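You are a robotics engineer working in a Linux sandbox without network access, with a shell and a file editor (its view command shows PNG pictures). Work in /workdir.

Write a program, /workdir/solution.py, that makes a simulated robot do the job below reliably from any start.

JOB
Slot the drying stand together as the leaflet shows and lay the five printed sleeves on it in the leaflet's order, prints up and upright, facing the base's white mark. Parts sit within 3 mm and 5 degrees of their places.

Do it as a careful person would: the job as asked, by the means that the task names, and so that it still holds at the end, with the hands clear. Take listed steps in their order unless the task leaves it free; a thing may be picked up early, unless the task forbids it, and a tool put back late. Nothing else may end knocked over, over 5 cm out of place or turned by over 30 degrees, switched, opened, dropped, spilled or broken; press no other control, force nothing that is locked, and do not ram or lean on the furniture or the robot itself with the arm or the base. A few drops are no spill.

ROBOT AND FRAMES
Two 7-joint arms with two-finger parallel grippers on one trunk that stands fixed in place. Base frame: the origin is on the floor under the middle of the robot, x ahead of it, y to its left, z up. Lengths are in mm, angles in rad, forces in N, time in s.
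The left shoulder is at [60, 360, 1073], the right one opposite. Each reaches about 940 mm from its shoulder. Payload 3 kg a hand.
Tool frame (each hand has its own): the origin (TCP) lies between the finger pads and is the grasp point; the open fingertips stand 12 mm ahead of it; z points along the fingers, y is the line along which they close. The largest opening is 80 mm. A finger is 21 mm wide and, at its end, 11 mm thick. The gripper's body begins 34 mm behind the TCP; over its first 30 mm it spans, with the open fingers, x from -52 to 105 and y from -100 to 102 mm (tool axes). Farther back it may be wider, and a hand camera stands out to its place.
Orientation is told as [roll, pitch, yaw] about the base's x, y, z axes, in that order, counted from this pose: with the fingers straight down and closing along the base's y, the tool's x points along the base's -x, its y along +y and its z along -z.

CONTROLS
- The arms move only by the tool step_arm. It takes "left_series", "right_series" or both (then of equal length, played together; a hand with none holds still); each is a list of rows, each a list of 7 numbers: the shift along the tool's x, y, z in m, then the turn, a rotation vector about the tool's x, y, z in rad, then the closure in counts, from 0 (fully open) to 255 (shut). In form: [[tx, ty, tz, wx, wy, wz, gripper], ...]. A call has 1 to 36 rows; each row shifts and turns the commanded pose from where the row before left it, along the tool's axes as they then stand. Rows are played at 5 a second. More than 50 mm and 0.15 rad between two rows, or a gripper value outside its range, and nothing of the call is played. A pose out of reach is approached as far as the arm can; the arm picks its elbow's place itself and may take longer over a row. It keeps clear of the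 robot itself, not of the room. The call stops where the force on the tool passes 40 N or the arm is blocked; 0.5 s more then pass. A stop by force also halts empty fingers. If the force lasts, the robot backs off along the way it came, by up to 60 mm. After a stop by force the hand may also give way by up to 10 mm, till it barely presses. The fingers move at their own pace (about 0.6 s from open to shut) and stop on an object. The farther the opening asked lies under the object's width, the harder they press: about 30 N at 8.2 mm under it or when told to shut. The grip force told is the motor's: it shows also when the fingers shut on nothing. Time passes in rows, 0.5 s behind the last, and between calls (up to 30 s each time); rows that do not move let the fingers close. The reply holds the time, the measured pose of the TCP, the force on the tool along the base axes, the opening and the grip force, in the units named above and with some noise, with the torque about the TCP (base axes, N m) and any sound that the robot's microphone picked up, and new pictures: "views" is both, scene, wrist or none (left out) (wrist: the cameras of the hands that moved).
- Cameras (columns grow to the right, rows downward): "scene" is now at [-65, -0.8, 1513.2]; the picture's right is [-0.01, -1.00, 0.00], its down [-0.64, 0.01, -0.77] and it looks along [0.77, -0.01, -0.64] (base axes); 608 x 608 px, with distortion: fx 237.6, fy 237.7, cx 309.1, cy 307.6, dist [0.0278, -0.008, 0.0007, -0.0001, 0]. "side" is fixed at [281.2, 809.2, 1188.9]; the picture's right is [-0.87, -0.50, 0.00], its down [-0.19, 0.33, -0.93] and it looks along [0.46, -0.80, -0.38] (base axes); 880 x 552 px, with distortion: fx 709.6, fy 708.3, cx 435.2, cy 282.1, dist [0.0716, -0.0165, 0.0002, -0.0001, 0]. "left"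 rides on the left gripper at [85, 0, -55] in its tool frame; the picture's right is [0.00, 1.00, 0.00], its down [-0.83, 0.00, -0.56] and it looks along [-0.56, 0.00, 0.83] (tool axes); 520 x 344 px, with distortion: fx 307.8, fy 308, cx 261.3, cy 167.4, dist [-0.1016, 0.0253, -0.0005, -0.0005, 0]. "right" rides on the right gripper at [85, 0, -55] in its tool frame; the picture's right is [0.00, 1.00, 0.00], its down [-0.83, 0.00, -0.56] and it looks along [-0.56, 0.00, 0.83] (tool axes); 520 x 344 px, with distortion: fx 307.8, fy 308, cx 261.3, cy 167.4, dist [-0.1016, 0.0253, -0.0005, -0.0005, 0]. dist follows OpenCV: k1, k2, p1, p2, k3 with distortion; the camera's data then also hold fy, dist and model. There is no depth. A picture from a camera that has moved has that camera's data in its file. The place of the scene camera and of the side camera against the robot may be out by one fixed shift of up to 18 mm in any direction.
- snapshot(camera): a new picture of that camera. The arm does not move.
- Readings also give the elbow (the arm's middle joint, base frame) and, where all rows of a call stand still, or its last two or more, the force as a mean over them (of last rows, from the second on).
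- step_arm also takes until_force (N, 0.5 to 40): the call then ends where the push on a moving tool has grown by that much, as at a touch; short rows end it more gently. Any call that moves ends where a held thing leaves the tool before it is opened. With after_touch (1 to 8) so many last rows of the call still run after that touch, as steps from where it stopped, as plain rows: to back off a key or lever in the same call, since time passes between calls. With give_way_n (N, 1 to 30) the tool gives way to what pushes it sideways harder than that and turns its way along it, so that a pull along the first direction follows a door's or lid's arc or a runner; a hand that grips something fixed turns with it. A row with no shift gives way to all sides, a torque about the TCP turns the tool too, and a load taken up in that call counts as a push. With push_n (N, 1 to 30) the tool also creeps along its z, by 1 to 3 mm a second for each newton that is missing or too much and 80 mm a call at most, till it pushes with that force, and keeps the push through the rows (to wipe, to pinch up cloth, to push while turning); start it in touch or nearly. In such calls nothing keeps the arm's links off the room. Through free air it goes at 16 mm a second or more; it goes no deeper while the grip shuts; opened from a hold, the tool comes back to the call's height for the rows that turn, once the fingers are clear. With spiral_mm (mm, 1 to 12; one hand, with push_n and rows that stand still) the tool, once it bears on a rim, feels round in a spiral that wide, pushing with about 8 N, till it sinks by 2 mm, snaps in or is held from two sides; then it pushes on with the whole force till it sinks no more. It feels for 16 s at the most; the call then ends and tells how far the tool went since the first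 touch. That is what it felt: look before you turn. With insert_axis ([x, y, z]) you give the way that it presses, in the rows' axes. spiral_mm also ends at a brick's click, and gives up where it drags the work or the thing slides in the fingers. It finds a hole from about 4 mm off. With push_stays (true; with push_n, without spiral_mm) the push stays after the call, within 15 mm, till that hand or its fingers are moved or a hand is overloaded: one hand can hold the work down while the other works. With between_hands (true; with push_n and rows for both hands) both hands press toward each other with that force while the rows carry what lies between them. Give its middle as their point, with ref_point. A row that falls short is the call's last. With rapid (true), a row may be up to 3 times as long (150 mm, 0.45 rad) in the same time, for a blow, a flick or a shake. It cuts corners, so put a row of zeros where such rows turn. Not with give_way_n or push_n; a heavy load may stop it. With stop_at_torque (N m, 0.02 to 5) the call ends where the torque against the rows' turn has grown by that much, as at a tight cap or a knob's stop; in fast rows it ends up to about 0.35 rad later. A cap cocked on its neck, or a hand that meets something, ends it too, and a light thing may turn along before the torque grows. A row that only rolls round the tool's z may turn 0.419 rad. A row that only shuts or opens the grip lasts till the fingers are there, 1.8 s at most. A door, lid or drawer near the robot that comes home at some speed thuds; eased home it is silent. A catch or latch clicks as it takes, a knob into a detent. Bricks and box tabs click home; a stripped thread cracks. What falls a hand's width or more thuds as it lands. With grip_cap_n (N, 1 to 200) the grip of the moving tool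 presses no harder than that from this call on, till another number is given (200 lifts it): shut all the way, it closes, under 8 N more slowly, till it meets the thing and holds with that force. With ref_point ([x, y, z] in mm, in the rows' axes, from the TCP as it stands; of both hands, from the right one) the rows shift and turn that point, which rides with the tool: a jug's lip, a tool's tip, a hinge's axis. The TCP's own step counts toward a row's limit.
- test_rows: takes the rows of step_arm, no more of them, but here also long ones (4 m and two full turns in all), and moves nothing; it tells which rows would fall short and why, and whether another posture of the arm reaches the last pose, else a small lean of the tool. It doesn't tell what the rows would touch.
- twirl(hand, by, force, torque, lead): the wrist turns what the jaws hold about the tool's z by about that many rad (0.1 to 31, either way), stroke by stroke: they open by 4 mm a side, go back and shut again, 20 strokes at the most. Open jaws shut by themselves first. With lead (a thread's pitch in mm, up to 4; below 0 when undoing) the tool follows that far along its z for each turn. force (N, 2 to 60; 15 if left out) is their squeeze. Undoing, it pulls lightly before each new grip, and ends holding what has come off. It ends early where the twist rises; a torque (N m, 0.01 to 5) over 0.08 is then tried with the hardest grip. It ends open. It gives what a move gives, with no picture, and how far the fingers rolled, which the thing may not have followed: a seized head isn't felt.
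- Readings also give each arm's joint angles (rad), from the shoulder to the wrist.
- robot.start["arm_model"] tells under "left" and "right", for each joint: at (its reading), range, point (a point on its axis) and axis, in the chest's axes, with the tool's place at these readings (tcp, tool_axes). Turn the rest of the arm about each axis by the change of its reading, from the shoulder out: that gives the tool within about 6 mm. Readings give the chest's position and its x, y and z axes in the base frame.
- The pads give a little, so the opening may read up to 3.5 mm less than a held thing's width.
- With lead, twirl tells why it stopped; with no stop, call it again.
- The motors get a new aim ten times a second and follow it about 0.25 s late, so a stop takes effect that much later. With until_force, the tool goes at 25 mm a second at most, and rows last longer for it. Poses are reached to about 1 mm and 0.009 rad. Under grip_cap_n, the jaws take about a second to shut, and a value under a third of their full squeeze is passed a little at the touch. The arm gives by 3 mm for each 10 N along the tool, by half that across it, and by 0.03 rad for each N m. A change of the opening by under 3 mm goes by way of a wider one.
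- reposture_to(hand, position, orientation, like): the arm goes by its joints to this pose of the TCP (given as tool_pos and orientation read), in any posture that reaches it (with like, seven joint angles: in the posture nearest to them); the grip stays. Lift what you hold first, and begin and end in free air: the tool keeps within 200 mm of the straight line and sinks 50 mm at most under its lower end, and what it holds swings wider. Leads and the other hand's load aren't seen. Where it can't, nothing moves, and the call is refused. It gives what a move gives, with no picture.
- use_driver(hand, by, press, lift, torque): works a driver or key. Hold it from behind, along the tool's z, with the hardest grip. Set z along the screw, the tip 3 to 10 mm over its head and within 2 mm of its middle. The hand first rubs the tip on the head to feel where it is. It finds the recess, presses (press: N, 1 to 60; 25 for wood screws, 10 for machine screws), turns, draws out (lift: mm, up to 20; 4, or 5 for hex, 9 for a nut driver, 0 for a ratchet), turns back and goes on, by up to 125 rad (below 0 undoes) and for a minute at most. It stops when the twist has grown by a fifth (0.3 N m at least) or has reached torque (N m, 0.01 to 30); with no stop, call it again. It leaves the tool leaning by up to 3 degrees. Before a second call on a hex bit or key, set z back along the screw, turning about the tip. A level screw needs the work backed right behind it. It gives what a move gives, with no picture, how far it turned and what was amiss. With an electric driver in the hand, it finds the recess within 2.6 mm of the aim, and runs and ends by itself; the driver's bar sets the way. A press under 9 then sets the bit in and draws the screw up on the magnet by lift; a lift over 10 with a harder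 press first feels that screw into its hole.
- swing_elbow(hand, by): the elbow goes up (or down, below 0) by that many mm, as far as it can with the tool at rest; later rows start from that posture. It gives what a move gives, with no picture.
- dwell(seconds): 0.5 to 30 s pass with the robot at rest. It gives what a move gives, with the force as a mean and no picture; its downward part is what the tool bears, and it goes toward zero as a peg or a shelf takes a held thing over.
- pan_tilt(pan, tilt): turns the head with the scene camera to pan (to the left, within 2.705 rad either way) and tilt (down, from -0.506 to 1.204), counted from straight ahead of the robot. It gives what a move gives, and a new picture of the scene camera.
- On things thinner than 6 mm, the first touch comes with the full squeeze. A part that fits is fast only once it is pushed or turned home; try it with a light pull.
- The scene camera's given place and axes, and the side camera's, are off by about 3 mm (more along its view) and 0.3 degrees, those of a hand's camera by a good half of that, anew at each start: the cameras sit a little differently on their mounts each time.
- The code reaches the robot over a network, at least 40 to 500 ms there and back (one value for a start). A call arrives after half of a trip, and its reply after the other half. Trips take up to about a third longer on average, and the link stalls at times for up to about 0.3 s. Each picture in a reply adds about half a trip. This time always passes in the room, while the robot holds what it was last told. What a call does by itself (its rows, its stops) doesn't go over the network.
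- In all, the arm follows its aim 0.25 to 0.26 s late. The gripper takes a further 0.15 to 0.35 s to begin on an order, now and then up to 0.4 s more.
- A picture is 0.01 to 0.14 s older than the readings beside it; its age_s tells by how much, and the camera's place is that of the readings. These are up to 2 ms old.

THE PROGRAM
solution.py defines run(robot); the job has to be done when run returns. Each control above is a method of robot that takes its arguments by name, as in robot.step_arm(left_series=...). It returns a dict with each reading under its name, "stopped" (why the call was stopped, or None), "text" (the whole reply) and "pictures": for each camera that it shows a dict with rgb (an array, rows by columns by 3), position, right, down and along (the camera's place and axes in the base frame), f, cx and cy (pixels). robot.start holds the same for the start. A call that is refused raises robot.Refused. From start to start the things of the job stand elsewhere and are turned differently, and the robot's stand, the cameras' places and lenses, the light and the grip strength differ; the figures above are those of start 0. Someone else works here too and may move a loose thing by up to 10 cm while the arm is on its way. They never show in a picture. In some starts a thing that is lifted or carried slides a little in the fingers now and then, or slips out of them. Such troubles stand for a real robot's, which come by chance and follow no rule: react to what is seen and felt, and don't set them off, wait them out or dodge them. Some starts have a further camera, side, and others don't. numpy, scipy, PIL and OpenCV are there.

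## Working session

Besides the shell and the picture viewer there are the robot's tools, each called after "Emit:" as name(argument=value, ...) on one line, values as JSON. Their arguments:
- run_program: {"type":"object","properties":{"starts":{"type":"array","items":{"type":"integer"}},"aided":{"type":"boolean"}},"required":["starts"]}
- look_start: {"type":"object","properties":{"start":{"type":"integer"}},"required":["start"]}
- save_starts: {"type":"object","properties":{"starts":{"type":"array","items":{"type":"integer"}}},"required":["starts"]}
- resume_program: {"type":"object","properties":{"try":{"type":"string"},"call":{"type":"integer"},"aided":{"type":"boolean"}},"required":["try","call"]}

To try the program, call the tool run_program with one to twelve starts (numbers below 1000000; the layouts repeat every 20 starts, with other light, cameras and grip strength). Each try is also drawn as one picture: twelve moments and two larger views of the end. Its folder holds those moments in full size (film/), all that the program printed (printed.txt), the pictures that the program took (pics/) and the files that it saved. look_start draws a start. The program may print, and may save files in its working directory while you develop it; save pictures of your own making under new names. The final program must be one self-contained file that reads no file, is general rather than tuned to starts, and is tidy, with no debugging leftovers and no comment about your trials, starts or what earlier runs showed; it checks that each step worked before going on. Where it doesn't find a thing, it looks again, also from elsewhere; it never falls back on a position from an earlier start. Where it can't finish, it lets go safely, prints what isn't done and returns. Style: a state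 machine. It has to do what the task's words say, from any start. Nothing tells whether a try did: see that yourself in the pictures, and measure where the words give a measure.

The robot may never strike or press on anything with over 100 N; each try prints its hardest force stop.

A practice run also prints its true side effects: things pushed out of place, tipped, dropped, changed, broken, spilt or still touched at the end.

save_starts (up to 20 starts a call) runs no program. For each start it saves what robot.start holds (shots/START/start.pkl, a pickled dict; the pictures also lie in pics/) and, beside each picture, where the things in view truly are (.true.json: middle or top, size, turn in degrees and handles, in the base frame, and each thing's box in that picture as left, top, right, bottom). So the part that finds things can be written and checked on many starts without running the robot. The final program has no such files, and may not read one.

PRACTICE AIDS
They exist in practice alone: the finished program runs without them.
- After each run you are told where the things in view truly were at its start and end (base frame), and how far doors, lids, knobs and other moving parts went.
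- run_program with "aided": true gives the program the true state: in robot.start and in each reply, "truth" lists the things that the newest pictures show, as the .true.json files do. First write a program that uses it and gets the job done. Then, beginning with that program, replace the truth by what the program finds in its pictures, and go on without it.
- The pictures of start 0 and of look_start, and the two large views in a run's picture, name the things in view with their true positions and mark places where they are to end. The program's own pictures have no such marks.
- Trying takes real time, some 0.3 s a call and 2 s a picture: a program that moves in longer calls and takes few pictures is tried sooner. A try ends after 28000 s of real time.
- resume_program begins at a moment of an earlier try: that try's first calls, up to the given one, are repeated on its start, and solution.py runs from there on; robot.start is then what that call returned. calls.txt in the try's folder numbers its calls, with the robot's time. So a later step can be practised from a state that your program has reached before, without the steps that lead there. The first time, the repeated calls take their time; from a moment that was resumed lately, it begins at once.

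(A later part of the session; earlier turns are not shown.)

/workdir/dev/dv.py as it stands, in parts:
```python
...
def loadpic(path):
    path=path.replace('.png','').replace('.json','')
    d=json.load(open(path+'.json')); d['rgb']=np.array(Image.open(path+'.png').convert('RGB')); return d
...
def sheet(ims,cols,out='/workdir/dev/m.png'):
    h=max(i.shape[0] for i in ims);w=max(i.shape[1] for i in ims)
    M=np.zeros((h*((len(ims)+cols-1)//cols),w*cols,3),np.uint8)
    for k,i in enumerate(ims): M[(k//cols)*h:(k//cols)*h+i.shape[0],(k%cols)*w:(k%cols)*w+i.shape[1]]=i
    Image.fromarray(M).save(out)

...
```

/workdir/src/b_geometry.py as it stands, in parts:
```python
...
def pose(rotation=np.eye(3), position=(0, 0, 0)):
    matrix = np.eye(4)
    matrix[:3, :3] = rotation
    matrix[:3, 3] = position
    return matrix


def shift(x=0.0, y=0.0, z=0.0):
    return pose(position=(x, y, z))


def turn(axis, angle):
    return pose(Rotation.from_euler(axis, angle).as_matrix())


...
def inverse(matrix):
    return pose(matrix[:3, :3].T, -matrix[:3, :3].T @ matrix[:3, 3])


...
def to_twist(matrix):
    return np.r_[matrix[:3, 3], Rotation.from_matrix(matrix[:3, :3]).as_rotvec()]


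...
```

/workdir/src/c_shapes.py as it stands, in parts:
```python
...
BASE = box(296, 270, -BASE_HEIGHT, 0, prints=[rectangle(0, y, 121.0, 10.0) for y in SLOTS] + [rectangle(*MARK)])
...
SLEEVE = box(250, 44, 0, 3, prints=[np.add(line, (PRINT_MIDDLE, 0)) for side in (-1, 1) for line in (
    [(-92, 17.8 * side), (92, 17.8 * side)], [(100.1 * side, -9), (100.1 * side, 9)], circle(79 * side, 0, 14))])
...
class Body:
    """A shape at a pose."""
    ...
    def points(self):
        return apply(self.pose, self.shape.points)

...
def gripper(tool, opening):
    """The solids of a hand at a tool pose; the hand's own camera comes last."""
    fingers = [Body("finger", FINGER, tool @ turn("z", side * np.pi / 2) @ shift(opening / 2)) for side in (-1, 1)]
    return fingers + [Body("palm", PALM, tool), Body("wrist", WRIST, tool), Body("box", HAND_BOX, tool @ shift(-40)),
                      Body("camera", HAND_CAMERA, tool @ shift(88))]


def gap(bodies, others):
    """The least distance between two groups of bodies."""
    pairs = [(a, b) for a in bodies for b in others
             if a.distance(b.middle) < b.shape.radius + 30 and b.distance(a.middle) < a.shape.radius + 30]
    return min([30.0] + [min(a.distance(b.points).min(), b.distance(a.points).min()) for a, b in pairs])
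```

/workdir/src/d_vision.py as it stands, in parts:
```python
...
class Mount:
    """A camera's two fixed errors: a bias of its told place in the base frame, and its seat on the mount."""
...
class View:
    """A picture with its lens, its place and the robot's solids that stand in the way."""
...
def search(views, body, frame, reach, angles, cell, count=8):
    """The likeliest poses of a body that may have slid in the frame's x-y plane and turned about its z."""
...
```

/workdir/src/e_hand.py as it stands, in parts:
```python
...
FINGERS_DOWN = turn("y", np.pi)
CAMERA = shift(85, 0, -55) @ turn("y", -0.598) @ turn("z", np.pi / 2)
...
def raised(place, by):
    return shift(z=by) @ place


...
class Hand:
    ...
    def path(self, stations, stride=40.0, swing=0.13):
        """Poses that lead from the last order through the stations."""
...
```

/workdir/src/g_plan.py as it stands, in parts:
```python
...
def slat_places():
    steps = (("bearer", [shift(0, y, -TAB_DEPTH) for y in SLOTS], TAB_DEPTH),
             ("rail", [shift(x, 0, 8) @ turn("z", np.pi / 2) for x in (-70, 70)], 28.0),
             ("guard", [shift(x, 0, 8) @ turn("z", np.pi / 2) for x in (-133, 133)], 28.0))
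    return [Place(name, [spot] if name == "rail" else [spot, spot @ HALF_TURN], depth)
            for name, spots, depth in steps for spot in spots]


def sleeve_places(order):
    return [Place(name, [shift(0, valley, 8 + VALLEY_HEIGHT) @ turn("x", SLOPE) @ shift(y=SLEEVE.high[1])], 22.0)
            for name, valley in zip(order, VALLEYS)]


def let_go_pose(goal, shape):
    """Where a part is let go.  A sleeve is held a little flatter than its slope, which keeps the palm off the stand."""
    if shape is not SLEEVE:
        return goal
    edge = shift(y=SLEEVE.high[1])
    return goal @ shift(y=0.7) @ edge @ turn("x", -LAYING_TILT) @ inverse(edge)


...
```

```bash
cd /workdir && ls runs/032_start180/pics | grep png | awk -F_ '$1>520 && $1<680' | tr '\n' ' '; echo; awk '$1>=560 && $1<=625' runs/032_start180/calls.txt | tr '\n' ';'; cat dev/dv.py | head -60
```

```text
528_left.png 529_right.png 552_right.png 555_right.png 558_right.png 561_right.png 565_right.png 568_right.png 571_right.png 574_right.png 577_right.png 580_right.png 583_right.png 586_right.png 589_scene.png 592_left.png 597_left.png 600_left.png 606_right.png 609_right.png 612_right.png 615_right.png 618_right.png 621_right.png 628_right.png 631_right.png 634_right.png 637_right.png 640_right.png 643_right.png 646_right.png 649_right.png 653_right.png 656_right.png 659_right.png 662_right.png 664_scene.png 667_right.png 670_right.png 674_right.png 678_left.png 
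560 1171.7 s step_arm;561 1172.4 s test_rows;562 1174.6 s step_arm;563 1175.7 s step_arm;564 1176.3 s test_rows;565 1178.3 s step_arm;566 1179.4 s step_arm;567 1182.1 s step_arm;568 1183.6 s step_arm;569 1185.3 s step_arm;570 1185.8 s test_rows;571 1188.6 s step_arm;572 1189.8 s step_arm;573 1190.4 s test_rows;574 1193.2 s step_arm;575 1194.3 s step_arm;576 1194.9 s test_rows;577 1197.2 s step_arm;578 1198.4 s step_arm;579 1199.0 s test_rows;580 1201.5 s step_arm;581 1202.6 s step_arm;582 1220.9 s test_rows;583 1223.3 s step_arm;584 1224.4 s step_arm;585 1225.0 s test_rows;586 1227.7 s step_arm;587 1228.8 s step_arm;588 1229.5 s test_rows;589 1231.8 s step_arm;590 1232.9 s step_arm;591 1233.5 s test_rows;592 1236.0 s step_arm;593 1237.2 s step_arm;594 1252.5 s test_rows;595 1254.5 s step_arm;596 1255.7 s step_arm;597 1256.3 s test_rows;598 1259.0 s step_arm;599 1260.1 s step_arm;600 1260.7 s test_rows;601 1263.1 s step_arm;602 1264.2 s step_arm;603 1264.8 s test_rows;604 1267.5 s step_arm;605 1268.5 s step_arm;606 1288.3 s step_arm;607 1289.9 s pan_tilt;608 1291.7 s test_rows;609 1294.9 s step_arm;610 1296.1 s step_arm;611 1296.7 s test_rows;612 1299.4 s step_arm;613 1300.5 s step_arm;614 1301.2 s test_rows;615 1305.3 s step_arm;616 1307.4 s step_arm;617 1308.5 s step_arm;618 1313.7 s step_arm;619 1314.1 s test_rows;620 1317.5 s step_arm;621 1318.5 s step_arm;622 1319.2 s test_rows;623 1321.9 s step_arm;624 1323.0 s step_arm;625 1323.6 s test_rows;import sys, json, pickle, glob, os
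from PIL import Image
src=''.join(open(f).read() for f in sorted(glob.glob('/workdir/src/[a-z]_*.py')))
exec(compile(src,'core','exec'))
np.set_printoptions(suppress=True,linewidth=200,precision=3)
def loadpic(path):
    path=path.replace('.png','').replace('.json','')
    d=json.load(open(path+'.json')); d['rgb']=np.array(Image.open(path+'.png').convert('RGB')); return d
def overlay(view,bodies,others=(),scale=2,rot=True):
    im=cv2.resize((255*(view.rgb/255)**0.8).astype(np.uint8),None,fx=scale,fy=scale,interpolation=cv2.INTER_CUBIC)
    for b in bodies:
        idx,tr=visible_edges(view,b,list(bodies)+list(others))
        if not len(idx): continue
        px,n=edge_pixels(view,b,idx); off,st=nearest_edges(view,px,n,2)
        for p,o,s,t in zip(px,off,st,tr):
            c=(0,255,0) if abs(o)<0.9 and s>view.faint else (255,0,0) if s>view.faint else (0,80,255)
            cv2.circle(im,tuple(np.round(((p+.5)*scale-.5)*8).astype(int)),9 if t>.5 else 4,c,-1,cv2.LINE_AA,3)
    return np.ascontiguousarray(im[::-1,::-1]) if rot and view.size[0]==520 else im
def sheet(ims,cols,out='/workdir/dev/m.png'):
    h=max(i.shape[0] for i in ims);w=max(i.shape[1] for i in ims)
    M=np.zeros((h*((len(ims)+cols-1)//cols),w*cols,3),np.uint8)
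    for k,i in enumerate(ims): M[(k//cols)*h:(k//cols)*h+i.shape[0],(k%cols)*w:(k%cols)*w+i.shape[1]]=i
    Image.fromarray(M).save(out)

R0=np.diag([-1.,1,-1]); _a=np.arctan2(0.5633,0.8263)
CAM=pose(np.array([[0,1,0],[-np.cos(_a),0,-np.sin(_a)],[-np.sin(_a),0,np.cos(_a)]]).T,[85,0,-55])
def toolpose(r,h): return pose(Rotation.from_euler('xyz',r[h+'_orientation']).as_matrix()@R0,r[h+'_tool_pos'])
def calib(s):
    D=pickle.load(open(f'/workdir/runs/007_start{s}/calib.pkl','rb')); T=D['truth']; V={}
    t=[t for t in T if t['name']=='stand base'][0]
    base=Body('base',BASE,shift(*t['centre'][:2],767)@turn('z',np.radians(t['yaw'])))
    M={h:Mount() for h in('left','right','scene')}; dd={'left':[],'right':[]}
    for e in D['log']:
        h=e['cam']
        if h=='scene': V['scene']=[View(e['pic'],M[h])]; continue
        tool=toolpose(e['read'],h); v=View(e['pic'],M[h],gripper(tool,e['read'][h+'_opening'])[:2]); V.setdefault(e['tag'],[]).append(v); n=tool@CAM
        dd[h].append(np.r_[v.told[:3,3]-n[:3,3],Rotation.from_matrix(v.told[:3,:3]@n[:3,:3].T).as_rotvec()])
    for h in dd: M[h].bias=from_twist(np.mean(dd[h],0))
    fit(V['base'],{base:[10,10,10,0,0,0.1]},mounts=[M['left'],M['right']],reaches=(8,6,4,3,2,2))
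    return V,base,T
def truths(s):
    T={}
    for f in glob.glob(f'/workdir/shots/{s}/pics/*.true.json'):
        d=json.load(open(f)); d=d if isinstance(d,list) else d.get('things',d)
        for t in d: T[(t['name'],tuple(t['centre']))]=t
    return list(T.values())
def ps(P): return f"({P[0,3]:.1f},{P[1,3]:.1f},{P[2,3]:.1f},{np.degrees(heading(P)):.1f})"

class FakeRobot:
    Refused=KeyError
    def __init__(s,r): s.start=r
    def test_rows(s,**k): return {'text':'every row is in reach'}
def restore(path):
    D=pickle.load(open(path,'rb')); b=Bench(FakeRobot(D['readings'])); b.park=lambda h:None
    SH=dict(SLATS,finger=FINGER,palm=PALM,wrist=WRIST,box=HAND_BOX,camera=HAND_CAMERA)
    B=lambda L:[Body(n,SH.get(n,SLEEVE),p) for n,p in L]
    b.base.pose=D['base']; b.leaflet=Body('leaflet',LEAFLET,D['leaflet']); b.fixed=B(D['fixed']); b.loose=B(D['loose'])
    part=None
    if D['part']: part=next((p for p in b.loose if np.allclose(p.pose,D['part'][1])),B([D['part']])[0])
    for h,(bias,seat,hold,span,width,load) in zip(b.hands,D['hands']):
```

```bash
cd /workdir && ls runs/032_start180/pics | grep png | awk -F_ '$1>440 && $1<560' | tr '\n' ' '; python3 - <<'E'
import sys,glob
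sys.path.insert(0,'dev')
from dv import *
fs=sorted(f for f in glob.glob('runs/032_start180/pics/*.png') if 478<int(f.split('/')[-1][:3])<560)
ims=[]
for f in fs[-15:]:
    im=np.array(Image.open(f).convert('RGB'))[::-1,::-1].copy(); cv2.putText(im,f.split('/')[-1],(5,20),0,0.6,(255,255,0),2); ims.append(im)
sheet(ims,3)
E
```

```text
451_right.png 454_right.png 457_right.png 460_right.png 471_right.png 474_right.png 477_right.png 480_right.png 485_right.png 495_left.png 496_right.png 510_left.png 511_right.png 528_left.png 529_right.png 552_right.png 555_right.png 558_right.png 
```

View /workdir/dev/m.png

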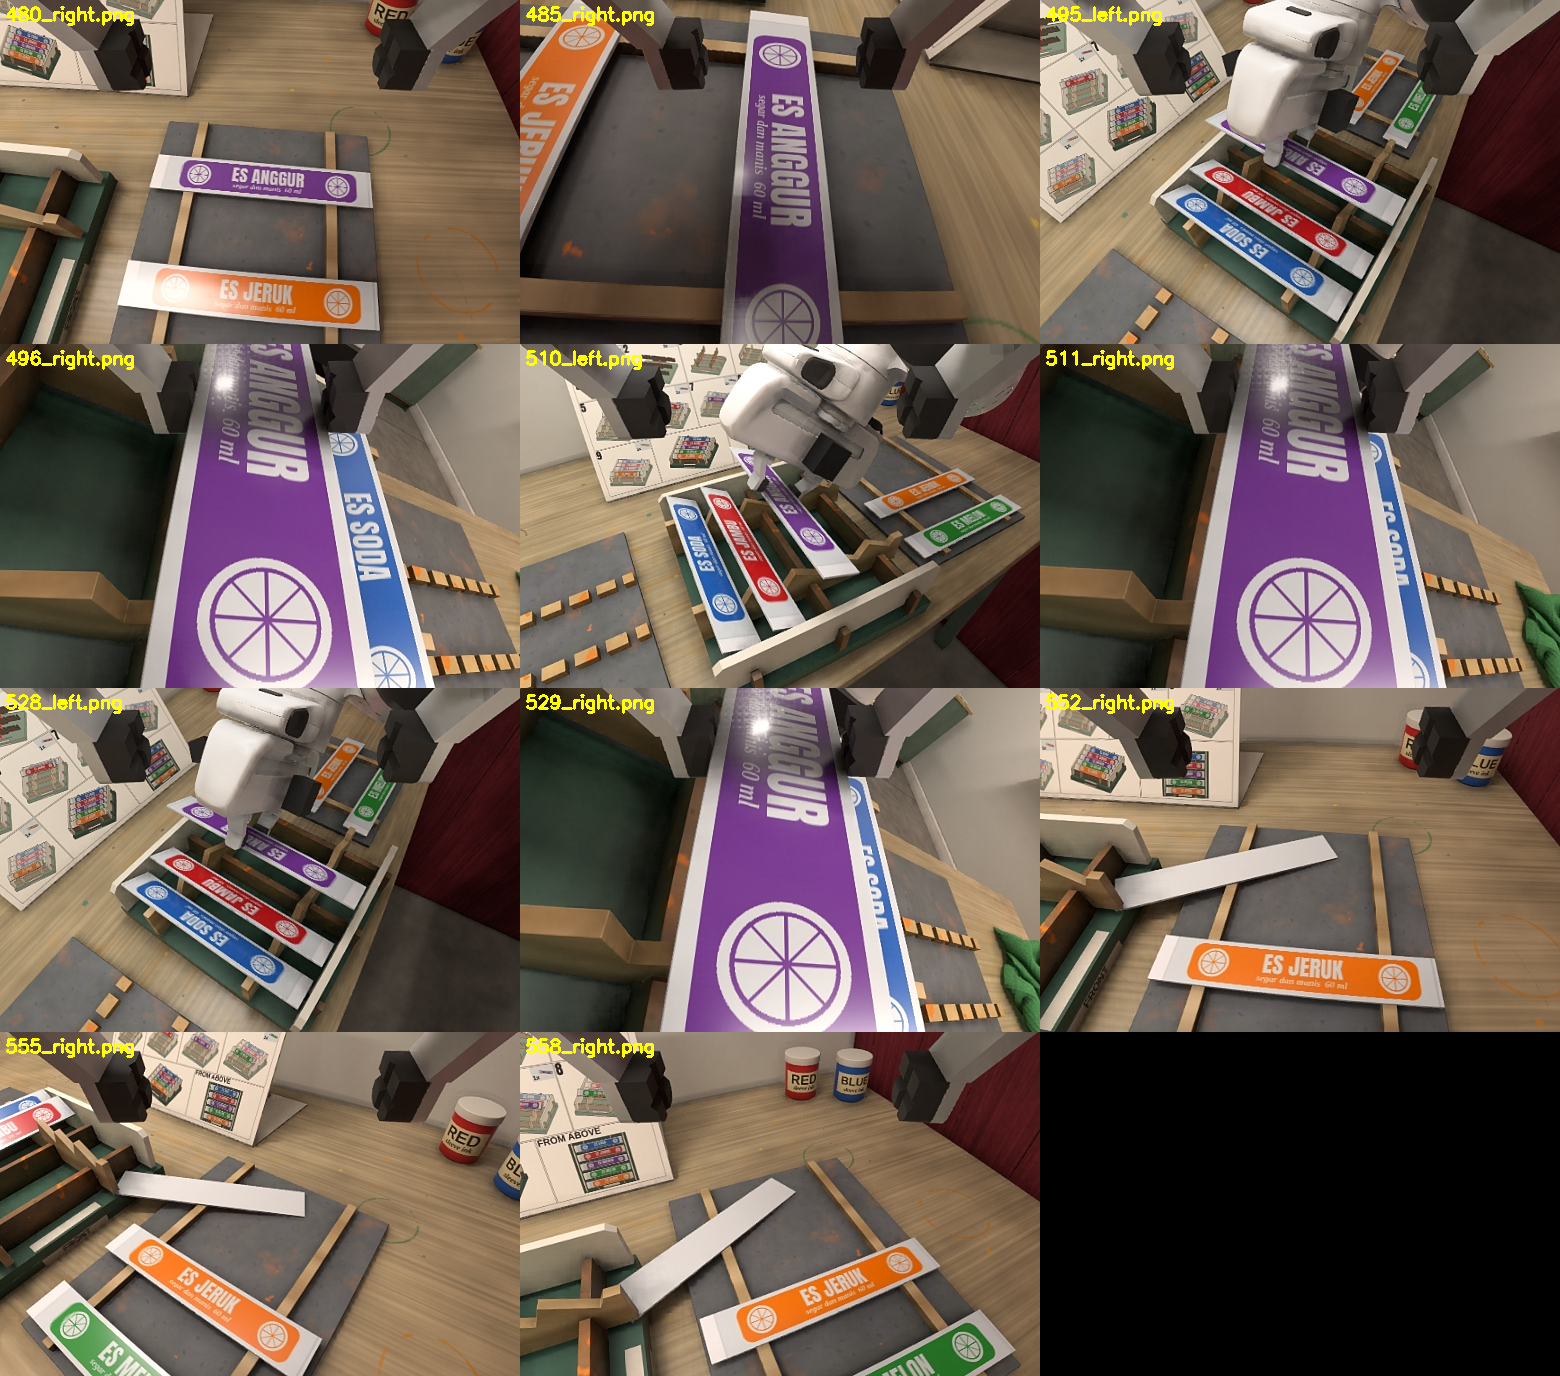

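```bash
cd /workdir && awk '$1>=495 && $1<=560' runs/032_start180/calls.txt | tr '\n' ';'; echo; cat runs/032_start180/pics/496_right.json; echo; cat runs/032_start180/pics/511_right.json; ls runs | grep -E "start(0|20|40|100|120|140|160)$"
```

```text
495 1028.9 s step_arm;496 1029.4 s test_rows;497 1033.5 s step_arm;498 1034.8 s step_arm;499 1035.9 s step_arm;500 1036.5 s test_rows;501 1038.5 s step_arm;502 1039.6 s step_arm;503 1040.2 s test_rows;504 1043.0 s step_arm;505 1044.1 s step_arm;506 1044.7 s test_rows;507 1047.0 s step_arm;508 1048.2 s step_arm;509 1064.0 s test_rows;510 1065.8 s step_arm;511 1067.0 s step_arm;512 1067.6 s test_rows;513 1069.7 s step_arm;514 1070.8 s step_arm;515 1071.5 s test_rows;516 1074.2 s step_arm;517 1075.3 s step_arm;518 1075.9 s test_rows;519 1078.4 s step_arm;520 1079.5 s step_arm;521 1095.3 s test_rows;522 1097.0 s step_arm;523 1098.1 s step_arm;524 1098.7 s test_rows;525 1100.6 s step_arm;526 1101.8 s step_arm;527 1102.4 s test_rows;528 1105.1 s step_arm;529 1106.2 s step_arm;530 1106.8 s test_rows;531 1109.1 s step_arm;532 1110.2 s step_arm;533 1127.2 s step_arm;534 1128.8 s pan_tilt;535 1130.5 s test_rows;536 1133.8 s step_arm;537 1134.9 s step_arm;538 1135.6 s test_rows;539 1137.5 s step_arm;540 1139.9 s reposture_to;541 1141.0 s step_arm;542 1142.1 s step_arm;543 1142.8 s test_rows;544 1145.5 s step_arm;545 1146.6 s step_arm;546 1150.0 s step_arm;547 1151.8 s reposture_to;548 1153.8 s step_arm;549 1154.2 s test_rows;550 1157.4 s step_arm;551 1158.5 s step_arm;552 1159.2 s test_rows;553 1161.4 s step_arm;554 1162.5 s step_arm;555 1163.1 s test_rows;556 1165.1 s step_arm;557 1166.2 s step_arm;558 1167.6 s test_rows;559 1170.6 s step_arm;560 1171.7 s step_arm;
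{"position": [823.5, -43.9, 927.4], "right": [-0.0587, -0.8659, -0.4969], "down": [-0.8457, -0.2214, 0.4856], "along": [-0.5304, 0.4488, -0.7192], "f": 307.8, "cx": 261.3, "cy": 167.4, "fy": 308.0, "dist": [-0.1016, 0.0253, -0.0005, -0.0005, 0], "model": "radial", "age_s": 0.032}
{"position": [822.2, -52.5, 925.3], "right": [-0.0631, -0.8076, -0.5863], "down": [-0.8503, -0.2641, 0.4553], "along": [-0.5225, 0.5272, -0.6701], "f": 307.8, "cx": 261.3, "cy": 167.4, "fy": 308.0, "dist": [-0.1016, 0.0253, -0.0005, -0.0005, 0], "model": "radial", "age_s": 0.037}013_start20
015_start20
018_start20
022_start100
023_start100
024_start100
024_start120
024_start140
025_start40
027_start160
```

```bash
cd /workdir && awk '$1>=405 && $1<=495' runs/032_start180/calls.txt | sed 's/step_arm/S/;s/test_rows/T/' | tr '\n' ';'; echo; grep -n "purple" runs/027_start160/log.txt | head -30; awk '/PICK purple/,/CHOOSE/' runs/027_start160/log.txt | cut -c1-220 | tail -50
```

```text
405 835.4 s S;406 836.1 s T;407 838.3 s S;408 839.4 s S;409 840.0 s T;410 842.0 s S;411 843.1 s S;412 861.3 s T;413 864.6 s S;414 865.7 s S;415 866.8 s S;416 869.6 s S;417 873.9 s S;418 875.6 s S;419 876.0 s T;420 879.6 s S;421 880.7 s S;422 881.3 s T;423 883.4 s S;424 884.5 s S;425 885.2 s T;426 887.9 s S;427 889.0 s S;428 889.6 s T;429 892.0 s S;430 893.1 s S;431 911.7 s T;432 915.9 s S;433 917.2 s S;434 918.3 s S;435 921.6 s S;436 922.7 s S;437 924.6 s S;438 927.0 s S;439 928.7 s S;440 932.7 s S;441 934.8 s S;442 935.7 s T;443 939.0 s S;444 940.1 s S;445 941.5 s S;446 944.7 s S;447 945.8 s S;448 946.9 s S;449 948.1 s S;450 950.9 s S;451 952.4 s S;452 954.1 s S;453 955.6 s S;454 958.7 s S;455 960.2 s S;456 961.2 s T;457 964.1 s S;458 965.2 s S;459 966.6 s S;460 969.9 s S;461 971.0 s S;462 973.5 s S;463 974.6 s S;464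 975.7 s S;465 976.9 s S;466 978.0 s S;467 979.1 s S;468 980.8 s S;469 982.4 s S;470 984.1 s S;471 985.7 s S;472 988.6 s S;473 990.1 s S;474 991.0 s T;475 994.2 s S;476 995.3 s S;477 996.6 s S;478 999.9 s S;479 1001.0 s S;480 1003.5 s S;481 1004.6 s S;482 1005.7 s S;483 1006.8 s S;484 1007.9 s S;485 1009.0 s S;486 1010.5 s S;487 1012.1 s S;488 1013.8 s S;489 1015.3 s S;490 1018.4 s S;491 1022.3 s S;492 1023.7 s S;493 1025.2 s S;494 1027.1 s S;495 1028.9 s S;
31:   page 0.46666667 ['blue', 'red', 'purple', 'green', 'orange']
469:   inspect [('red', '(774.7,-325.6,758.6|-93.2,0.5)', [0.99, 946.6]), ('blue', '(706.8,-321.9,758.4|-93.2,0.5)', [0.99, 946.81]), ('orange', '(842.6,-329.4,758.7|-93.3,0.3)', [0.99, 945.01]), ('green', '(638.9,-318.2,758.3|-93.1,0.7)', [0.96, 1004.86]), ('purple', '(910.6,-333.0,758.9|-93.4,0.3)', [0.97, 748.21])]
577:CHOOSE purple call=373 t=641.9 wall=513
578:PLAN purple call=373 t=641.9 wall=513
580:SHOVE purple call=375 t=646.1 wall=516
589:FIND purple call=381 t=662.5 wall=527
604:CHOOSE purple call=394 t=679.7 wall=556
605:PLAN purple call=394 t=679.7 wall=556
606:SHOVE purple call=395 t=679.7 wall=565
614:FIND purple call=400 t=712.9 wall=575
629:CHOOSE purple call=413 t=729.2 wall=602
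630:PLAN purple call=413 t=729.2 wall=602
631:SHOVE purple call=414 t=729.2 wall=609
632:   shove right purple [-49.9   3.    0. ] (904.6,-333.2,772.7|-134.4,150.0) True
633:   SETBACK shove: the purple has to be moved
639:FIND purple call=419 t=758.4 wall=617
650:     best_fit purple 6 [('(862.9,-330.9,758.3|-93.2,0.2)', 0.97), ('(862.9,-330.9,758.3|-93.2,0.2)', 0.97), ('(862.9,-330.9,758.3|-93.2,0.2)', 0.97)]
651:   sought purple (862.9,-330.9,758.3|-93.2,0.2) 0.97 1265
653:CHOOSE purple call=431 t=772.5 wall=640
654:PLAN purple call=431 t=772.5 wall=640
655:   plan purple right  grip [0.  0.  4.5] [[-1.0, 0.0, -0.0], [0.0, 0.14, -0.99]] 53 slack [10, 97]
656:PICK purple call=432 t=772.5 wall=646
660:     best_fit purple 7 [('(862.3,-330.5,758.4|-93.1,0.3)', 0.97), ('(862.3,-330.4,758.4|-93.1,0.3)', 0.97), ('(862.5,-325.6,758.3|-93.1,0.2)', 0.74)]
661:   refit purple [-0.38 -0.66 0.09|0.01 -0.10 0.05] 0.97
667:CARRY purple call=440 t=802.2 wall=654
671:ALIGN purple call=444 t=812.0 wall=662
674:     best_fit purple 11 [('(711.6,-3.9,874.9|-3.0,22.6)', 0.89), ('(711.6,-4.0,874.9|-3.1,22.6)', 0.89), ('(711.6,-4.0,874.9|-3.1,22.6)', 0.89)]
675:     best_fit purple 5 [('(711.6,-4.0,874.9|-3.1,22.6)', 0.89), ('(711.6,-4.0,874.9|-3.1,22.6)', 0.89), ('(707.7,-3.8,874.9|-3.1,22.6)', 0.61)]
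676:   held purple moved [0.36 0.39 -0.17|0.76 0.15 0.14] 0.89 [[0.9, 163.76], [0.97, 121.0]]
679:SEAT purple call=446 t=813.9 wall=665
PICK purple call=432 t=772.5 wall=646
     #433 right n=15 to [ 850.4 -330.5  932.1] err [-0.4  1.1 -0.4] [ 0.06  0.29 -0.12] F[-0.9, 0.4, -0.8] open 53.1 g0.0    
     #434 right n=4 to [ 854.8 -330.4  822.2] err [1.2 0.4 0.8] [-0.   -0.14  0.3 ] F[0.3, 0.0, 0.9] open 53.1 g0.1    
     #435 right n=1 to [ 856. -330.  823.] err [-0.4  0.2 -0.8] [-0.11  0.01  0.06] F[-0.8, 0.3, 0.1] open 53.1 g0.1    
     best_fit purple 7 [('(862.3,-330.5,758.4|-93.1,0.3)', 0.97), ('(862.3,-330.4,758.4|-93.1,0.3)', 0.97), ('(862.5,-325.6,758.3|-93.1,0.2)', 0.74)]
   refit purple [-0.38 -0.66 0.09|0.01 -0.10 0.05] 0.97
     #436 right n=10 to [ 860.7 -330.3  774.2] err [ 0.5 -1.2 -1. ] [-0.02 -0.13  0.31] F[0.2, -0.8, 0.2] open 53.1 g0.1 {'until_force': 5}   
     #437 right n=1 to [ 860.7 -330.3  774.2] err [ 0.2 -0.8  0.3] [-0.08 -0.12 -0.15] F[-0.1, -0.6, 0.1] open 53.1 g0.0    
     #438 right n=4 to [ 862.3 -330.4  762.9] err [-0.3 -0.6  2.1] [ 0.1  -0.02 -0.15] F[-0.8, -0.1, 3.3] open 52.8 g0.1 {'until_force': 5}   
     #439 right n=3 to [ 862.2 -330.5  763.3] err [ 0.3 -0.5  1.7] [ 0.09  0.1  -0.12] F[-0.8, -0.9, 2.5] open 42.7 g15.8    
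     #440 right n=4 to [ 862.2 -330.5  788.3] err [-0.5  0.1 -0.4] [ 0.04  0.22 -0.12] F[0.3, 0.6, 0.4] open 42.7 g16.1    
CARRY purple call=440 t=802.2 wall=654
     #441 right n=15 to [ 756.2 -102.8  887.9] err [ 0.2 -0.8 -0.6] [ 0.16 -0.05 -0.36] F[0.1, 0.1, 0.5] open 42.7 g16.0    
     #442 right n=6 to [712.1  -7.9 880.8] err [-0.7  0.7  0.4] [-0.09  0.01 -0.11] F[0.1, 0.2, -0.1] open 42.7 g15.4    
     #444 left n=10 to [ 550.    87.7 1065.3] err [ 1.1  1.  -0.1] [0.06 0.21 0.36] F[-0.3, 0.5, 0.5] open 79.9 g0.1    
ALIGN purple call=444 t=812.0 wall=662
     #445 left n=1 to [ 551.1   88.7 1065.2] err [-0.3 -0.3 -0.3] [ 0.    0.   -0.06] F[0.7, -0.1, 0.1] open 79.9 g0.1    
     #446 right n=1 to [711.4  -7.2 881.2] err [ 0.2  0.1 -0.3] [-0.12 -0.05  0.52] F[0.5, -0.1, -0.1] open 42.7 g16.2    
     best_fit purple 11 [('(711.6,-3.9,874.9|-3.0,22.6)', 0.89), ('(711.6,-4.0,874.9|-3.1,22.6)', 0.89), ('(711.6,-4.0,874.9|-3.1,22.6)', 0.89)]
     best_fit purple 5 [('(711.6,-4.0,874.9|-3.1,22.6)', 0.89), ('(711.6,-4.0,874.9|-3.1,22.6)', 0.89), ('(707.7,-3.8,874.9|-3.1,22.6)', 0.61)]
   held purple moved [0.36 0.39 -0.17|0.76 0.15 0.14] 0.89 [[0.9, 163.76], [0.97, 121.0]]
     best_fit stand 1 [('(711.0,-8.4,767.3|-3.5,0.0)', 0.83)]
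   stand (711.0,-8.4,767.3|-3.5,0.0) 0.83
SEAT purple call=446 t=813.9 wall=665
     #447 right n=6 to [711.2  -8.5 854.9] err [ 1.  -0.3 -0.9] [ 0.09 -0.03  0.37] F[-0.3, -0.8, -0.5] open 42.7 g15.8 {'until_force': 5}   
     #448 right n=1 to [711.2  -8.5 853.9] err [ 0.2  0.3 -0.2] [-0.36 -0.   -0.03] F[0.2, -0.4, -0.2] open 42.7 g15.8    
     #449 right n=1 to [711.2  -8.5 853.9] err [ 0.5  0.4 -0.2] [-0.24  0.1   0.09] F[-0.1, 0.2, 0.6] open 42.7 g15.9    
   over [0.48 9.66 22.85|-0.25 0.12 0.05]
     #450 right n=8 to [711.2  -8.5 832.4] err [-0.2  0.2  0. ] [-0.25 -0.01  0.09] F[0.7, -0.1, 0.6] open 42.7 g15.8 {'until_force': 4}   
     #451 right n=1 to [711.2  -8.5 832.4] err [-0.2 -0.  -0.2] [0.33 0.07 0.09] F[-0.9, 0.3, 0.1] open 42.7 g16.0    
     #452 right n=2 to [711.2  -8.5 829.2] err [ 0.2 -0.6  0.1] [0.27 0.07 0.09] F[0.2, -1.0, 0.2] open 42.7 g15.9 {'until_force': 4}   
   down [0.24 -0.36 0.61|0.27 0.11 0.05]
     #453 right n=3 to [711.2  -8.5 829.2] err [ 0.1 -0.6  0. ] [0.26 0.07 0.08] F[-0.4, -0.3, 0.3] open 52.7 g0.0    
     #454 right n=3 to [710.4 -20.7 851. ] err [-0.2 -0.7  0.9] [ 0.36 -0.05  0.03] F[-0.1, 0.3, 0.4] open 52.7 g0.2    
CHECK purple call=454 t=826.0 wall=672
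     #455 right n=3 to [710.3 -21.  936.4] err [-0.4  0.6 -1. ] [0.11 0.09 0.01] F[-0.1, 0.1, -0.2] open 79.8 g0.0    
     #456 left n=1 to [ 551.1   88.7 1065.2] err [-0.3 -0.4 -0.3] [ 0.    0.   -0.06] F[0.0, -0.5, 1.3] open 79.9 g0.0    
     #457 right n=1 to [709.9 -20.4 935.4] err [ 0.1 -0.1 -0.1] [-0.   -0.    0.06] F[0.1, 0.2, -1.2] open 79.8 g0.0    
     best_fit stand 1 [('(711.0,-8.6,767.3|-3.5,0.0)', 0.84)]
   stand (711.0,-8.6,767.3|-3.5,0.0) 0.84
     best_fit purple 2 [('(711.7,-5.0,819.8|-3.6,30.1)', 0.95), ('(711.7,-5.0,819.8|-3.6,30.2)', 0.95)]
   check purple [0.44 -0.13 0.16|0.12 -0.05 -0.03] 0.95
CHOOSE purple call=457 t=829.2 wall=674
```

```bash
cd /workdir && cat runs/032_start180/pics/485_right.json; echo; cat runs/032_start180/pics/529_right.json; cp solution.py /tmp/final_032.py; cat > solution.py <<'E'
def run(robot):
    print(robot.start["text"] if "text" in robot.start else {k: v for k, v in robot.start.items() if k != "pictures"})
    for cam in ("left", "right", "scene"):
        r = robot.snapshot(camera=cam)
    print(r.get("truth"))
E
```

```text
{"position": [839.1, -430.8, 877.8], "right": [-0.9882, 0.0653, -0.1383], "down": [-0.023, 0.8305, 0.5565], "along": [0.1512, 0.5531, -0.8192], "f": 307.8, "cx": 261.3, "cy": 167.4, "fy": 308.0, "dist": [-0.1016, 0.0253, -0.0005, -0.0005, 0], "model": "radial", "age_s": 0.039}
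{"position": [823.4, -52.0, 924.2], "right": [-0.0615, -0.8041, -0.5913], "down": [-0.8471, -0.2713, 0.4571], "along": [-0.528, 0.529, -0.6644], "f": 307.8, "cx": 261.3, "cy": 167.4, "fy": 308.0, "dist": [-0.1016, 0.0253, -0.0005, -0.0005, 0], "model": "radial", "age_s": 0.03}
```

Emit:
resume_program(try="032_start180", call=450, aided=true)

```text
start 180: the program ran to its end; ended at 940 s after 3 calls; force stops 0; side effects: dr rail0 is still touched; dr purple is still touched; picture: runs/033_start180/film.png
truly, at the start (base frame, mm): stand base middle [730.0, -10.0, 753.0], turned -4.0 degrees; cross bearer middle [762.0, 274.0, 772.0], turned 0.0 degrees; cross bearer middle [762.0, 238.0, 772.0], turned 0.0 degrees; cross bearer middle [762.0, 202.0, 772.0], turned 0.0 degrees; toothed rail middle [762.0, 346.0, 776.0], turned 0.0 degrees; side guard middle [762.0, 418.0, 776.0], turned 0.0 degrees; toothed rail middle [762.0, 310.0, 776.0], turned 0.0 degrees; side guard middle [762.0, 382.0, 776.0], turned 0.0 degrees; orange printed sleeve middle [842.0, -330.0, 759.0], turned -93.0 degrees; green printed sleeve middle [639.0, -319.0, 759.0], turned -93.0 degrees; purple printed sleeve middle [910.0, -334.0, 759.0], turned -93.0 degrees; red printed sleeve middle [774.0, -326.0, 759.0], turned -93.0 degrees; blue printed sleeve middle [707.0, -322.0, 759.0], turned -93.0 degrees; sleeve board middle [774.0, -326.0, 749.0], turned -93.0 degrees; slat board middle [762.0, 310.0, 749.0], turned -90.0 degrees
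truly, at the end (base frame, mm): stand base middle [674.0, -14.0, 753.0], turned -5.0 degrees; cross bearer middle [666.0, -114.0, 779.0], turned -5.0 degrees; cross bearer middle [674.0, -14.0, 779.0], turned -5.0 degrees; cross bearer middle [682.0, 86.0, 779.0], turned -5.0 degrees; toothed rail middle [744.0, -19.0, 803.0], turned 85.0 degrees; side guard middle [806.0, -25.0, 803.0], turned -95.0 degrees; toothed rail middle [604.0, -8.0, 803.0], turned 85.0 degrees; side guard middle [542.0, -3.0, 803.0], turned -95.0 degrees; orange printed sleeve middle [740.0, -324.0, 759.0], turned -94.0 degrees; green printed sleeve middle [639.0, -319.0, 759.0], turned -93.0 degrees; purple printed sleeve middle [725.0, -9.0, 848.0], turned -4.0 degrees; red printed sleeve middle [696.0, -321.0, 759.0], turned -94.0 degrees; blue printed sleeve middle [679.0, 39.0, 821.0], turned -5.0 degrees; sleeve board middle [775.0, -326.0, 749.0], turned -93.0 degrees; slat board middle [762.0, 310.0, 749.0], turned -90.0 degrees; leaflet middle [1108.0, -20.0, 873.0], turned -94.0 degrees
.0]]
head pan, tilt: [0.0, 0.752]
stopped in row 3 (right hand): the force on the tool changed by as much as was asked; the commanded pose now lies on the row's line, as far along as the tool got
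[{'name': 'stand base', 'centre': [674.0, -14.0, 753.0], 'size': [296.0, 270.0, 27.0], 'yaw': -5.0, 'tilt': 0, 'foot_top_z': [740.0, 767.0]}, {'name': 'cross bearer', 'centre': [666.0, -114.0, 779.0], 'size': [296.0, 9.0, 48.0], 'yaw': -5.0, 'tilt': 0, 'foot_top_z': [755.0, 803.0]}, {'name': 'cross bearer', 'centre': [674.0, -14.0, 779.0], 'size': [296.0, 9.0, 48.0], 'yaw': -5.0, 'tilt': 0, 'foot_top_z': [755.0, 803.0]}, {'name': 'cross bearer', 'centre': [682.0, 86.0, 779.0], 'size': [296.0, 9.0, 48.0], 'yaw': -5.0, 'tilt': 0, 'foot_top_z': [755.0, 803.0]}, {'name': 'toothed rail', 'centre': [744.0, -19.0, 803.0], 'size': [270.0, 9.0, 56.0], 'yaw': 85.0, 'tilt': 0, 'foot_top_z': [775.0, 831.0]}, {'name': 'side guard', 'centre': [806.0, -25.0, 803.0], 'size': [270.0, 9.0, 56.0], 'yaw': -95.0, 'tilt': 0, 'foot_top_z': [775.0, 831.0]}, {'name': 'toothed rail', 'centre': [604.0, -8.0, 803.0], 'size': [270.0, 9.0, 56.0], 'yaw': 85.0, 'tilt': 0, 'foot_top_z': [775.0, 831.0]}, {'name': 'side guard', 'centre': [542.0, -3.0, 803.0], 'size': [270.0, 9.0, 56.0], 'yaw': -95.0, 'tilt': 0, 'foot_top_z': [775.0, 831.0]}, {'name': 'orange printed sleeve', 'centre': [740.0, -324.0, 759.0], 'size': [250.0, 44.0, 3.0], 'yaw': -94.0, 'tilt': 0, 'foot_top_z': [758.0, 761.0]}, {'name': 'green printed sleeve', 'centre': [639.0, -319.0, 759.0], 'size': [250.0, 44.0, 3.0], 'yaw': -93.0, 'tilt': 0, 'foot_top_z': [758.0, 761.0]}, {'name': 'purple printed sleeve', 'centre': [725.0, -9.0, 848.0], 'size': [250.0, 44.0, 3.0], 'yaw': -4.0, 'tilt': 27, 'foot_top_z': [835.0, 861.0]}, {'name': 'red printed sleeve', 'centre': [696.0, -321.0, 759.0], 'size': [250.0, 44.0, 3.0], 'yaw': -94.0, 'tilt': 0, 'foot_top_z': [758.0, 761.0]}, {'name': 'blue printed sleeve', 'centre': [678.0, 39.0, 821.0], 'size': [250.0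, 44.0, 3.0], 'yaw': -5.0, 'tilt': 30, 'foot_top_z': [809.0, 834.0]}, {'name': 'sleeve board', 'centre': [775.0, -326.0, 749.0], 'size': [260.0, 340.0, 18.0], 'yaw': -93.0, 'tilt': 0, 'foot_top_z': [740.0, 758.0]}, {'name': 'slat board', 'centre': [762.0, 310.0, 749.0], 'size': [260.0, 320.0, 19.0], 'yaw': -90.0, 'tilt': 0, 'foot_top_z': [740.0, 759.0]}, {'name': 'leaflet', 'centre': [1108.0, -20.0, 873.0], 'size': [420.0, 193.0, 265.0], 'yaw': -94.0, 'tilt': 0, 'foot_top_z': [740.0, 1005.0]}]
```

```bash
cd /workdir && cp /tmp/final_032.py solution.py && cat > /tmp/a180.py <<'E'
import sys,glob
sys.path.insert(0,'dev')
from dv import *
debug.f=open('/dev/null','w')
base=Body('base',BASE,shift(724,-11,767)@turn('z',np.radians(-4)))
pl=slat_places()+sleeve_places(['blue','red','purple','green','orange'])
fixed=[Body(p.name,p.shape,base.pose@p.poses[0]) for p in pl[:9]]
goal=base.pose@let_go_pose(pl[9].poses[0],SLEEVE)
for n in (496,511,529):
    v=View(loadpic(f'runs/032_start180/pics/{n}_right'),Mount())
    tool=v.told@inverse(CAMERA)
    t=raised(tool,-52)
    print(n,tool[:3,3].round(1),'roll',np.degrees(np.arcsin(tool[2,1])).round(1),'tilt',np.degrees(np.arcsin(tool[2,0])).round(1),'hold',(to_twist(inverse(t)@goal@FINGERS_DOWN)*[1,1,1,57.3,57.3,57.3]).round(1))
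    for s in gripper(t,42.7):
        print('   ',s.name,s.points[:,2].min().round(1),[(b.name,round(gap([s],[b]),1)) for b in fixed+[base] if gap([s],[b])<12])
E
python3 /tmp/a180.py
```

```text
496 [740.8 -10.7 879.4] roll -29.8 tilt 0.2 hold [ -16.7    1.     4.9    0.3  -12.2 -179.5]
    finger 827.5 []
    finger 800.8 [('bearer', np.float64(7.2))]
    palm 806.1 [('bearer', np.float64(3.0))]
    wrist 892.6 []
    box 849.2 []
    camera 860.1 []
511 [740.  -13.7 880.7] roll -35.9 tilt 0.1 hold [-16.2  -0.    7.5  -0.5  21.7 178.3]
    finger 831.4 []
    finger 800.0 [('bearer', np.float64(8.0))]
    palm 796.4 [('bearer', np.float64(-3.9))]
    wrist 883.6 []
    box 847.4 []
    camera 857.2 []
529 [740.9 -13.3 880.2] roll -36.2 tilt -0.2 hold [-17.    0.    6.9   0.1  22.3 178.3]
    finger 831.1 []
    finger 799.3 [('bearer', np.float64(7.3))]
    palm 795.2 [('bearer', np.float64(-4.4))]
    wrist 882.3 []
    box 846.8 []
    camera 856.0 []
```

```bash
cd /workdir && grep -n "'plan'\|'held'" src/*.py | cut -c1-330; python3 - <<'E'
import glob,re
rows=[]
for f in sorted(glob.glob('runs/0[12][0-9]_*/log.txt')+glob.glob('runs/03*/log.txt')):
    plan=None
    for l in open(f):
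        m=re.match(r'\s+plan (blue|red|green|orange|purple) .*',l)
        if m: plan=l.strip(); continue
        m=re.match(r'\s+held (blue|red|green|orange|purple) moved \[(.*?)\|(.*?)\]',l)
        if m and plan:
            r=[float(x) for x in m.group(3).split()]
            g=re.search(r'\[\[(.*?)\], \[(.*?)\]\]',plan)
            z=[float(x) for x in g.group(2).split(',')] if g else None
            if z and (abs(z[1])>0.03 or abs(r[0])>3): print(f.split('/')[1],plan[:110],'|',m.group(2),'|',m.group(3))
            plan=None
E
```

```text
019_start41 plan orange right  grip [31.   0.   4.5] [[0.99, -0.0, 0.12], [0.12, 0.0, -0.99]] 53 slack [133, 95] | -0.06 -0.34 -0.20 | -10.53 0.76 0.03
021_start46 plan green right  grip [16.   0.   4.5] [[1.0, -0.0, -0.0], [-0.0, 0.0, -1.0]] 53 slack [160, 177] | 0.02 0.22 0.29 | -3.63 -0.06 0.06
022_start104 plan purple right  grip [16.   0.   4.5] [[1.0, -0.0, -0.0], [-0.0, 0.0, -1.0]] 53 slack [45, 90] | -0.05 -0.07 0.70 | 3.06 0.27 -0.08
022_start108 plan purple right  grip [16.   0.   4.5] [[1.0, -0.0, -0.0], [-0.0, 0.0, -1.0]] 53 slack [124, 217] | 0.02 -0.02 0.58 | -3.08 0.33 -0.02
024_start100 plan purple right  grip [0.  0.  4.5] [[-1.0, 0.0, -0.0], [0.0, 0.14, -0.99]] 53 slack [10, 96] | 0.22 0.10 -0.00 | 0.49 0.27 -0.15
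024_start120 plan purple right  grip [16.  0.  7.] [[1.0, -0.0, -0.0], [-0.0, 0.14, -0.99]] 53 slack [12, 70] | 0.86 0.68 0.41 | 0.19 0.19 0.01
024_start121 plan red right  grip [16.   0.   4.5] [[1.0, -0.0, -0.0], [-0.0, 0.0, -1.0]] 53 slack [117, 230] | -0.06 0.06 0.23 | -3.74 0.26 0.11
024_start123 plan red right  grip [16.   0.   4.5] [[1.0, -0.0, -0.0], [-0.0, 0.0, -1.0]] 53 slack [227, 195] | 0.59 -0.08 -5.38 | 3.17 -5.01 0.17
025_start40 plan purple right  grip [0.  0.  4.5] [[1.0, -0.0, -0.0], [-0.0, 0.14, -0.99]] 53 slack [11, 83] | 0.43 0.45 -0.20 | -5.37 0.29 0.14
025_start40 plan purple right  grip [-15.    0.    4.5] [[1.0, -0.0, -0.0], [-0.0, 0.14, -0.99]] 53 slack [7, 97] | 0.01 0.33 0.12 | 0.86 0.18 0.11
026_start149 plan purple right  grip [16.   0.   4.5] [[1.0, -0.0, -0.0], [-0.0, 0.0, -1.0]] 53 slack [184, 168] | -0.18 0.29 0.69 | 3.32 0.38 -0.04
027_start160 plan purple right  grip [0.  0.  4.5] [[-1.0, 0.0, -0.0], [0.0, 0.14, -0.99]] 53 slack [10, 97] | 0.36 0.39 -0.17 | 0.76 0.15 0.14
031_start161 plan red right  grip [16.   0.   4.5] [[1.0, -0.0, -0.0], [-0.0, 0.0, -1.0]] 53 slack [117, 229] | -0.16 0.32 0.13 | -3.66 0.22 0.06
031_start161 plan purple right  grip [16.   0.   4.5] [[1.0, -0.0, -0.0], [-0.0, 0.0, -1.0]] 53 slack [240, 184] | 0.15 0.05 -0.15 | -3.32 -0.05 0.14
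031_start162 plan orange right  grip [16.   0.   4.5] [[1.0, -0.0, -0.0], [-0.0, 0.0, -1.0]] 53 slack [228, 140] | 0.28 0.03 0.41 | 3.40 -0.34 0.06
```

```bash
cd /workdir && grep -v "step_arm$\|test_rows$" runs/032_start175/calls.txt | tr '\n' ';'; echo; awk '{d=$2-p; p=$2; if (d>6) printf "%s:%s(%.0f) ", $1,$4,d}' runs/032_start175/calls.txt; echo; echo; grep -v "step_arm$\|test_rows$" runs/032_start179/calls.txt | tr '\n' ';'; echo; ls runs/032_start179/pics | grep png | head -70 | tr '\n' ' '
```

```text
3 7.7 s reposture_to;5 10.8 s pan_tilt;49 90.4 s pan_tilt;65 120.1 s reposture_to;86 159.8 s reposture_to;251 470.4 s reposture_to;255 478.8 s reposture_to;272 509.1 s reposture_to;275 516.2 s pan_tilt;284 531.0 s reposture_to;337 629.1 s reposture_to;396 722.9 s reposture_to;


3 4.7 s reposture_to;5 7.3 s pan_tilt;49 77.6 s pan_tilt;94 158.2 s reposture_to;121 205.0 s pan_tilt;157 271.5 s pan_tilt;311 545.4 s reposture_to;314 551.7 s pan_tilt;405 694.7 s reposture_to;477 804.8 s reposture_to;479 807.3 s reposture_to;
000_left.png 000_right.png 000_scene.png 000_side.png 006_scene.png 010_left.png 013_left.png 017_left.png 020_left.png 024_left.png 029_left.png 034_right.png 038_right.png 041_right.png 045_right.png 049_right.png 054_right.png 058_right.png 060_scene.png 063_left.png 067_left.png 071_left.png 075_left.png 079_left.png 084_left.png 088_left.png 101_right.png 102_left.png 112_right.png 113_left.png 121_left.png 133_right.png 134_left.png 142_right.png 143_left.png 146_scene.png 149_left.png 152_left.png 157_left.png 162_left.png 165_left.png 168_left.png 174_right.png 177_right.png 180_right.png 186_scene.png 189_left.png 192_left.png 196_left.png 200_left.png 203_left.png 208_left.png 214_left.png 227_right.png 228_left.png 236_right.png 237_left.png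 244_left.png 254_right.png 255_left.png 268_right.png 269_left.png 273_left.png 285_right.png 286_left.png 295_right.png 296_left.png 300_left.png 311_right.png 312_left.png 
```

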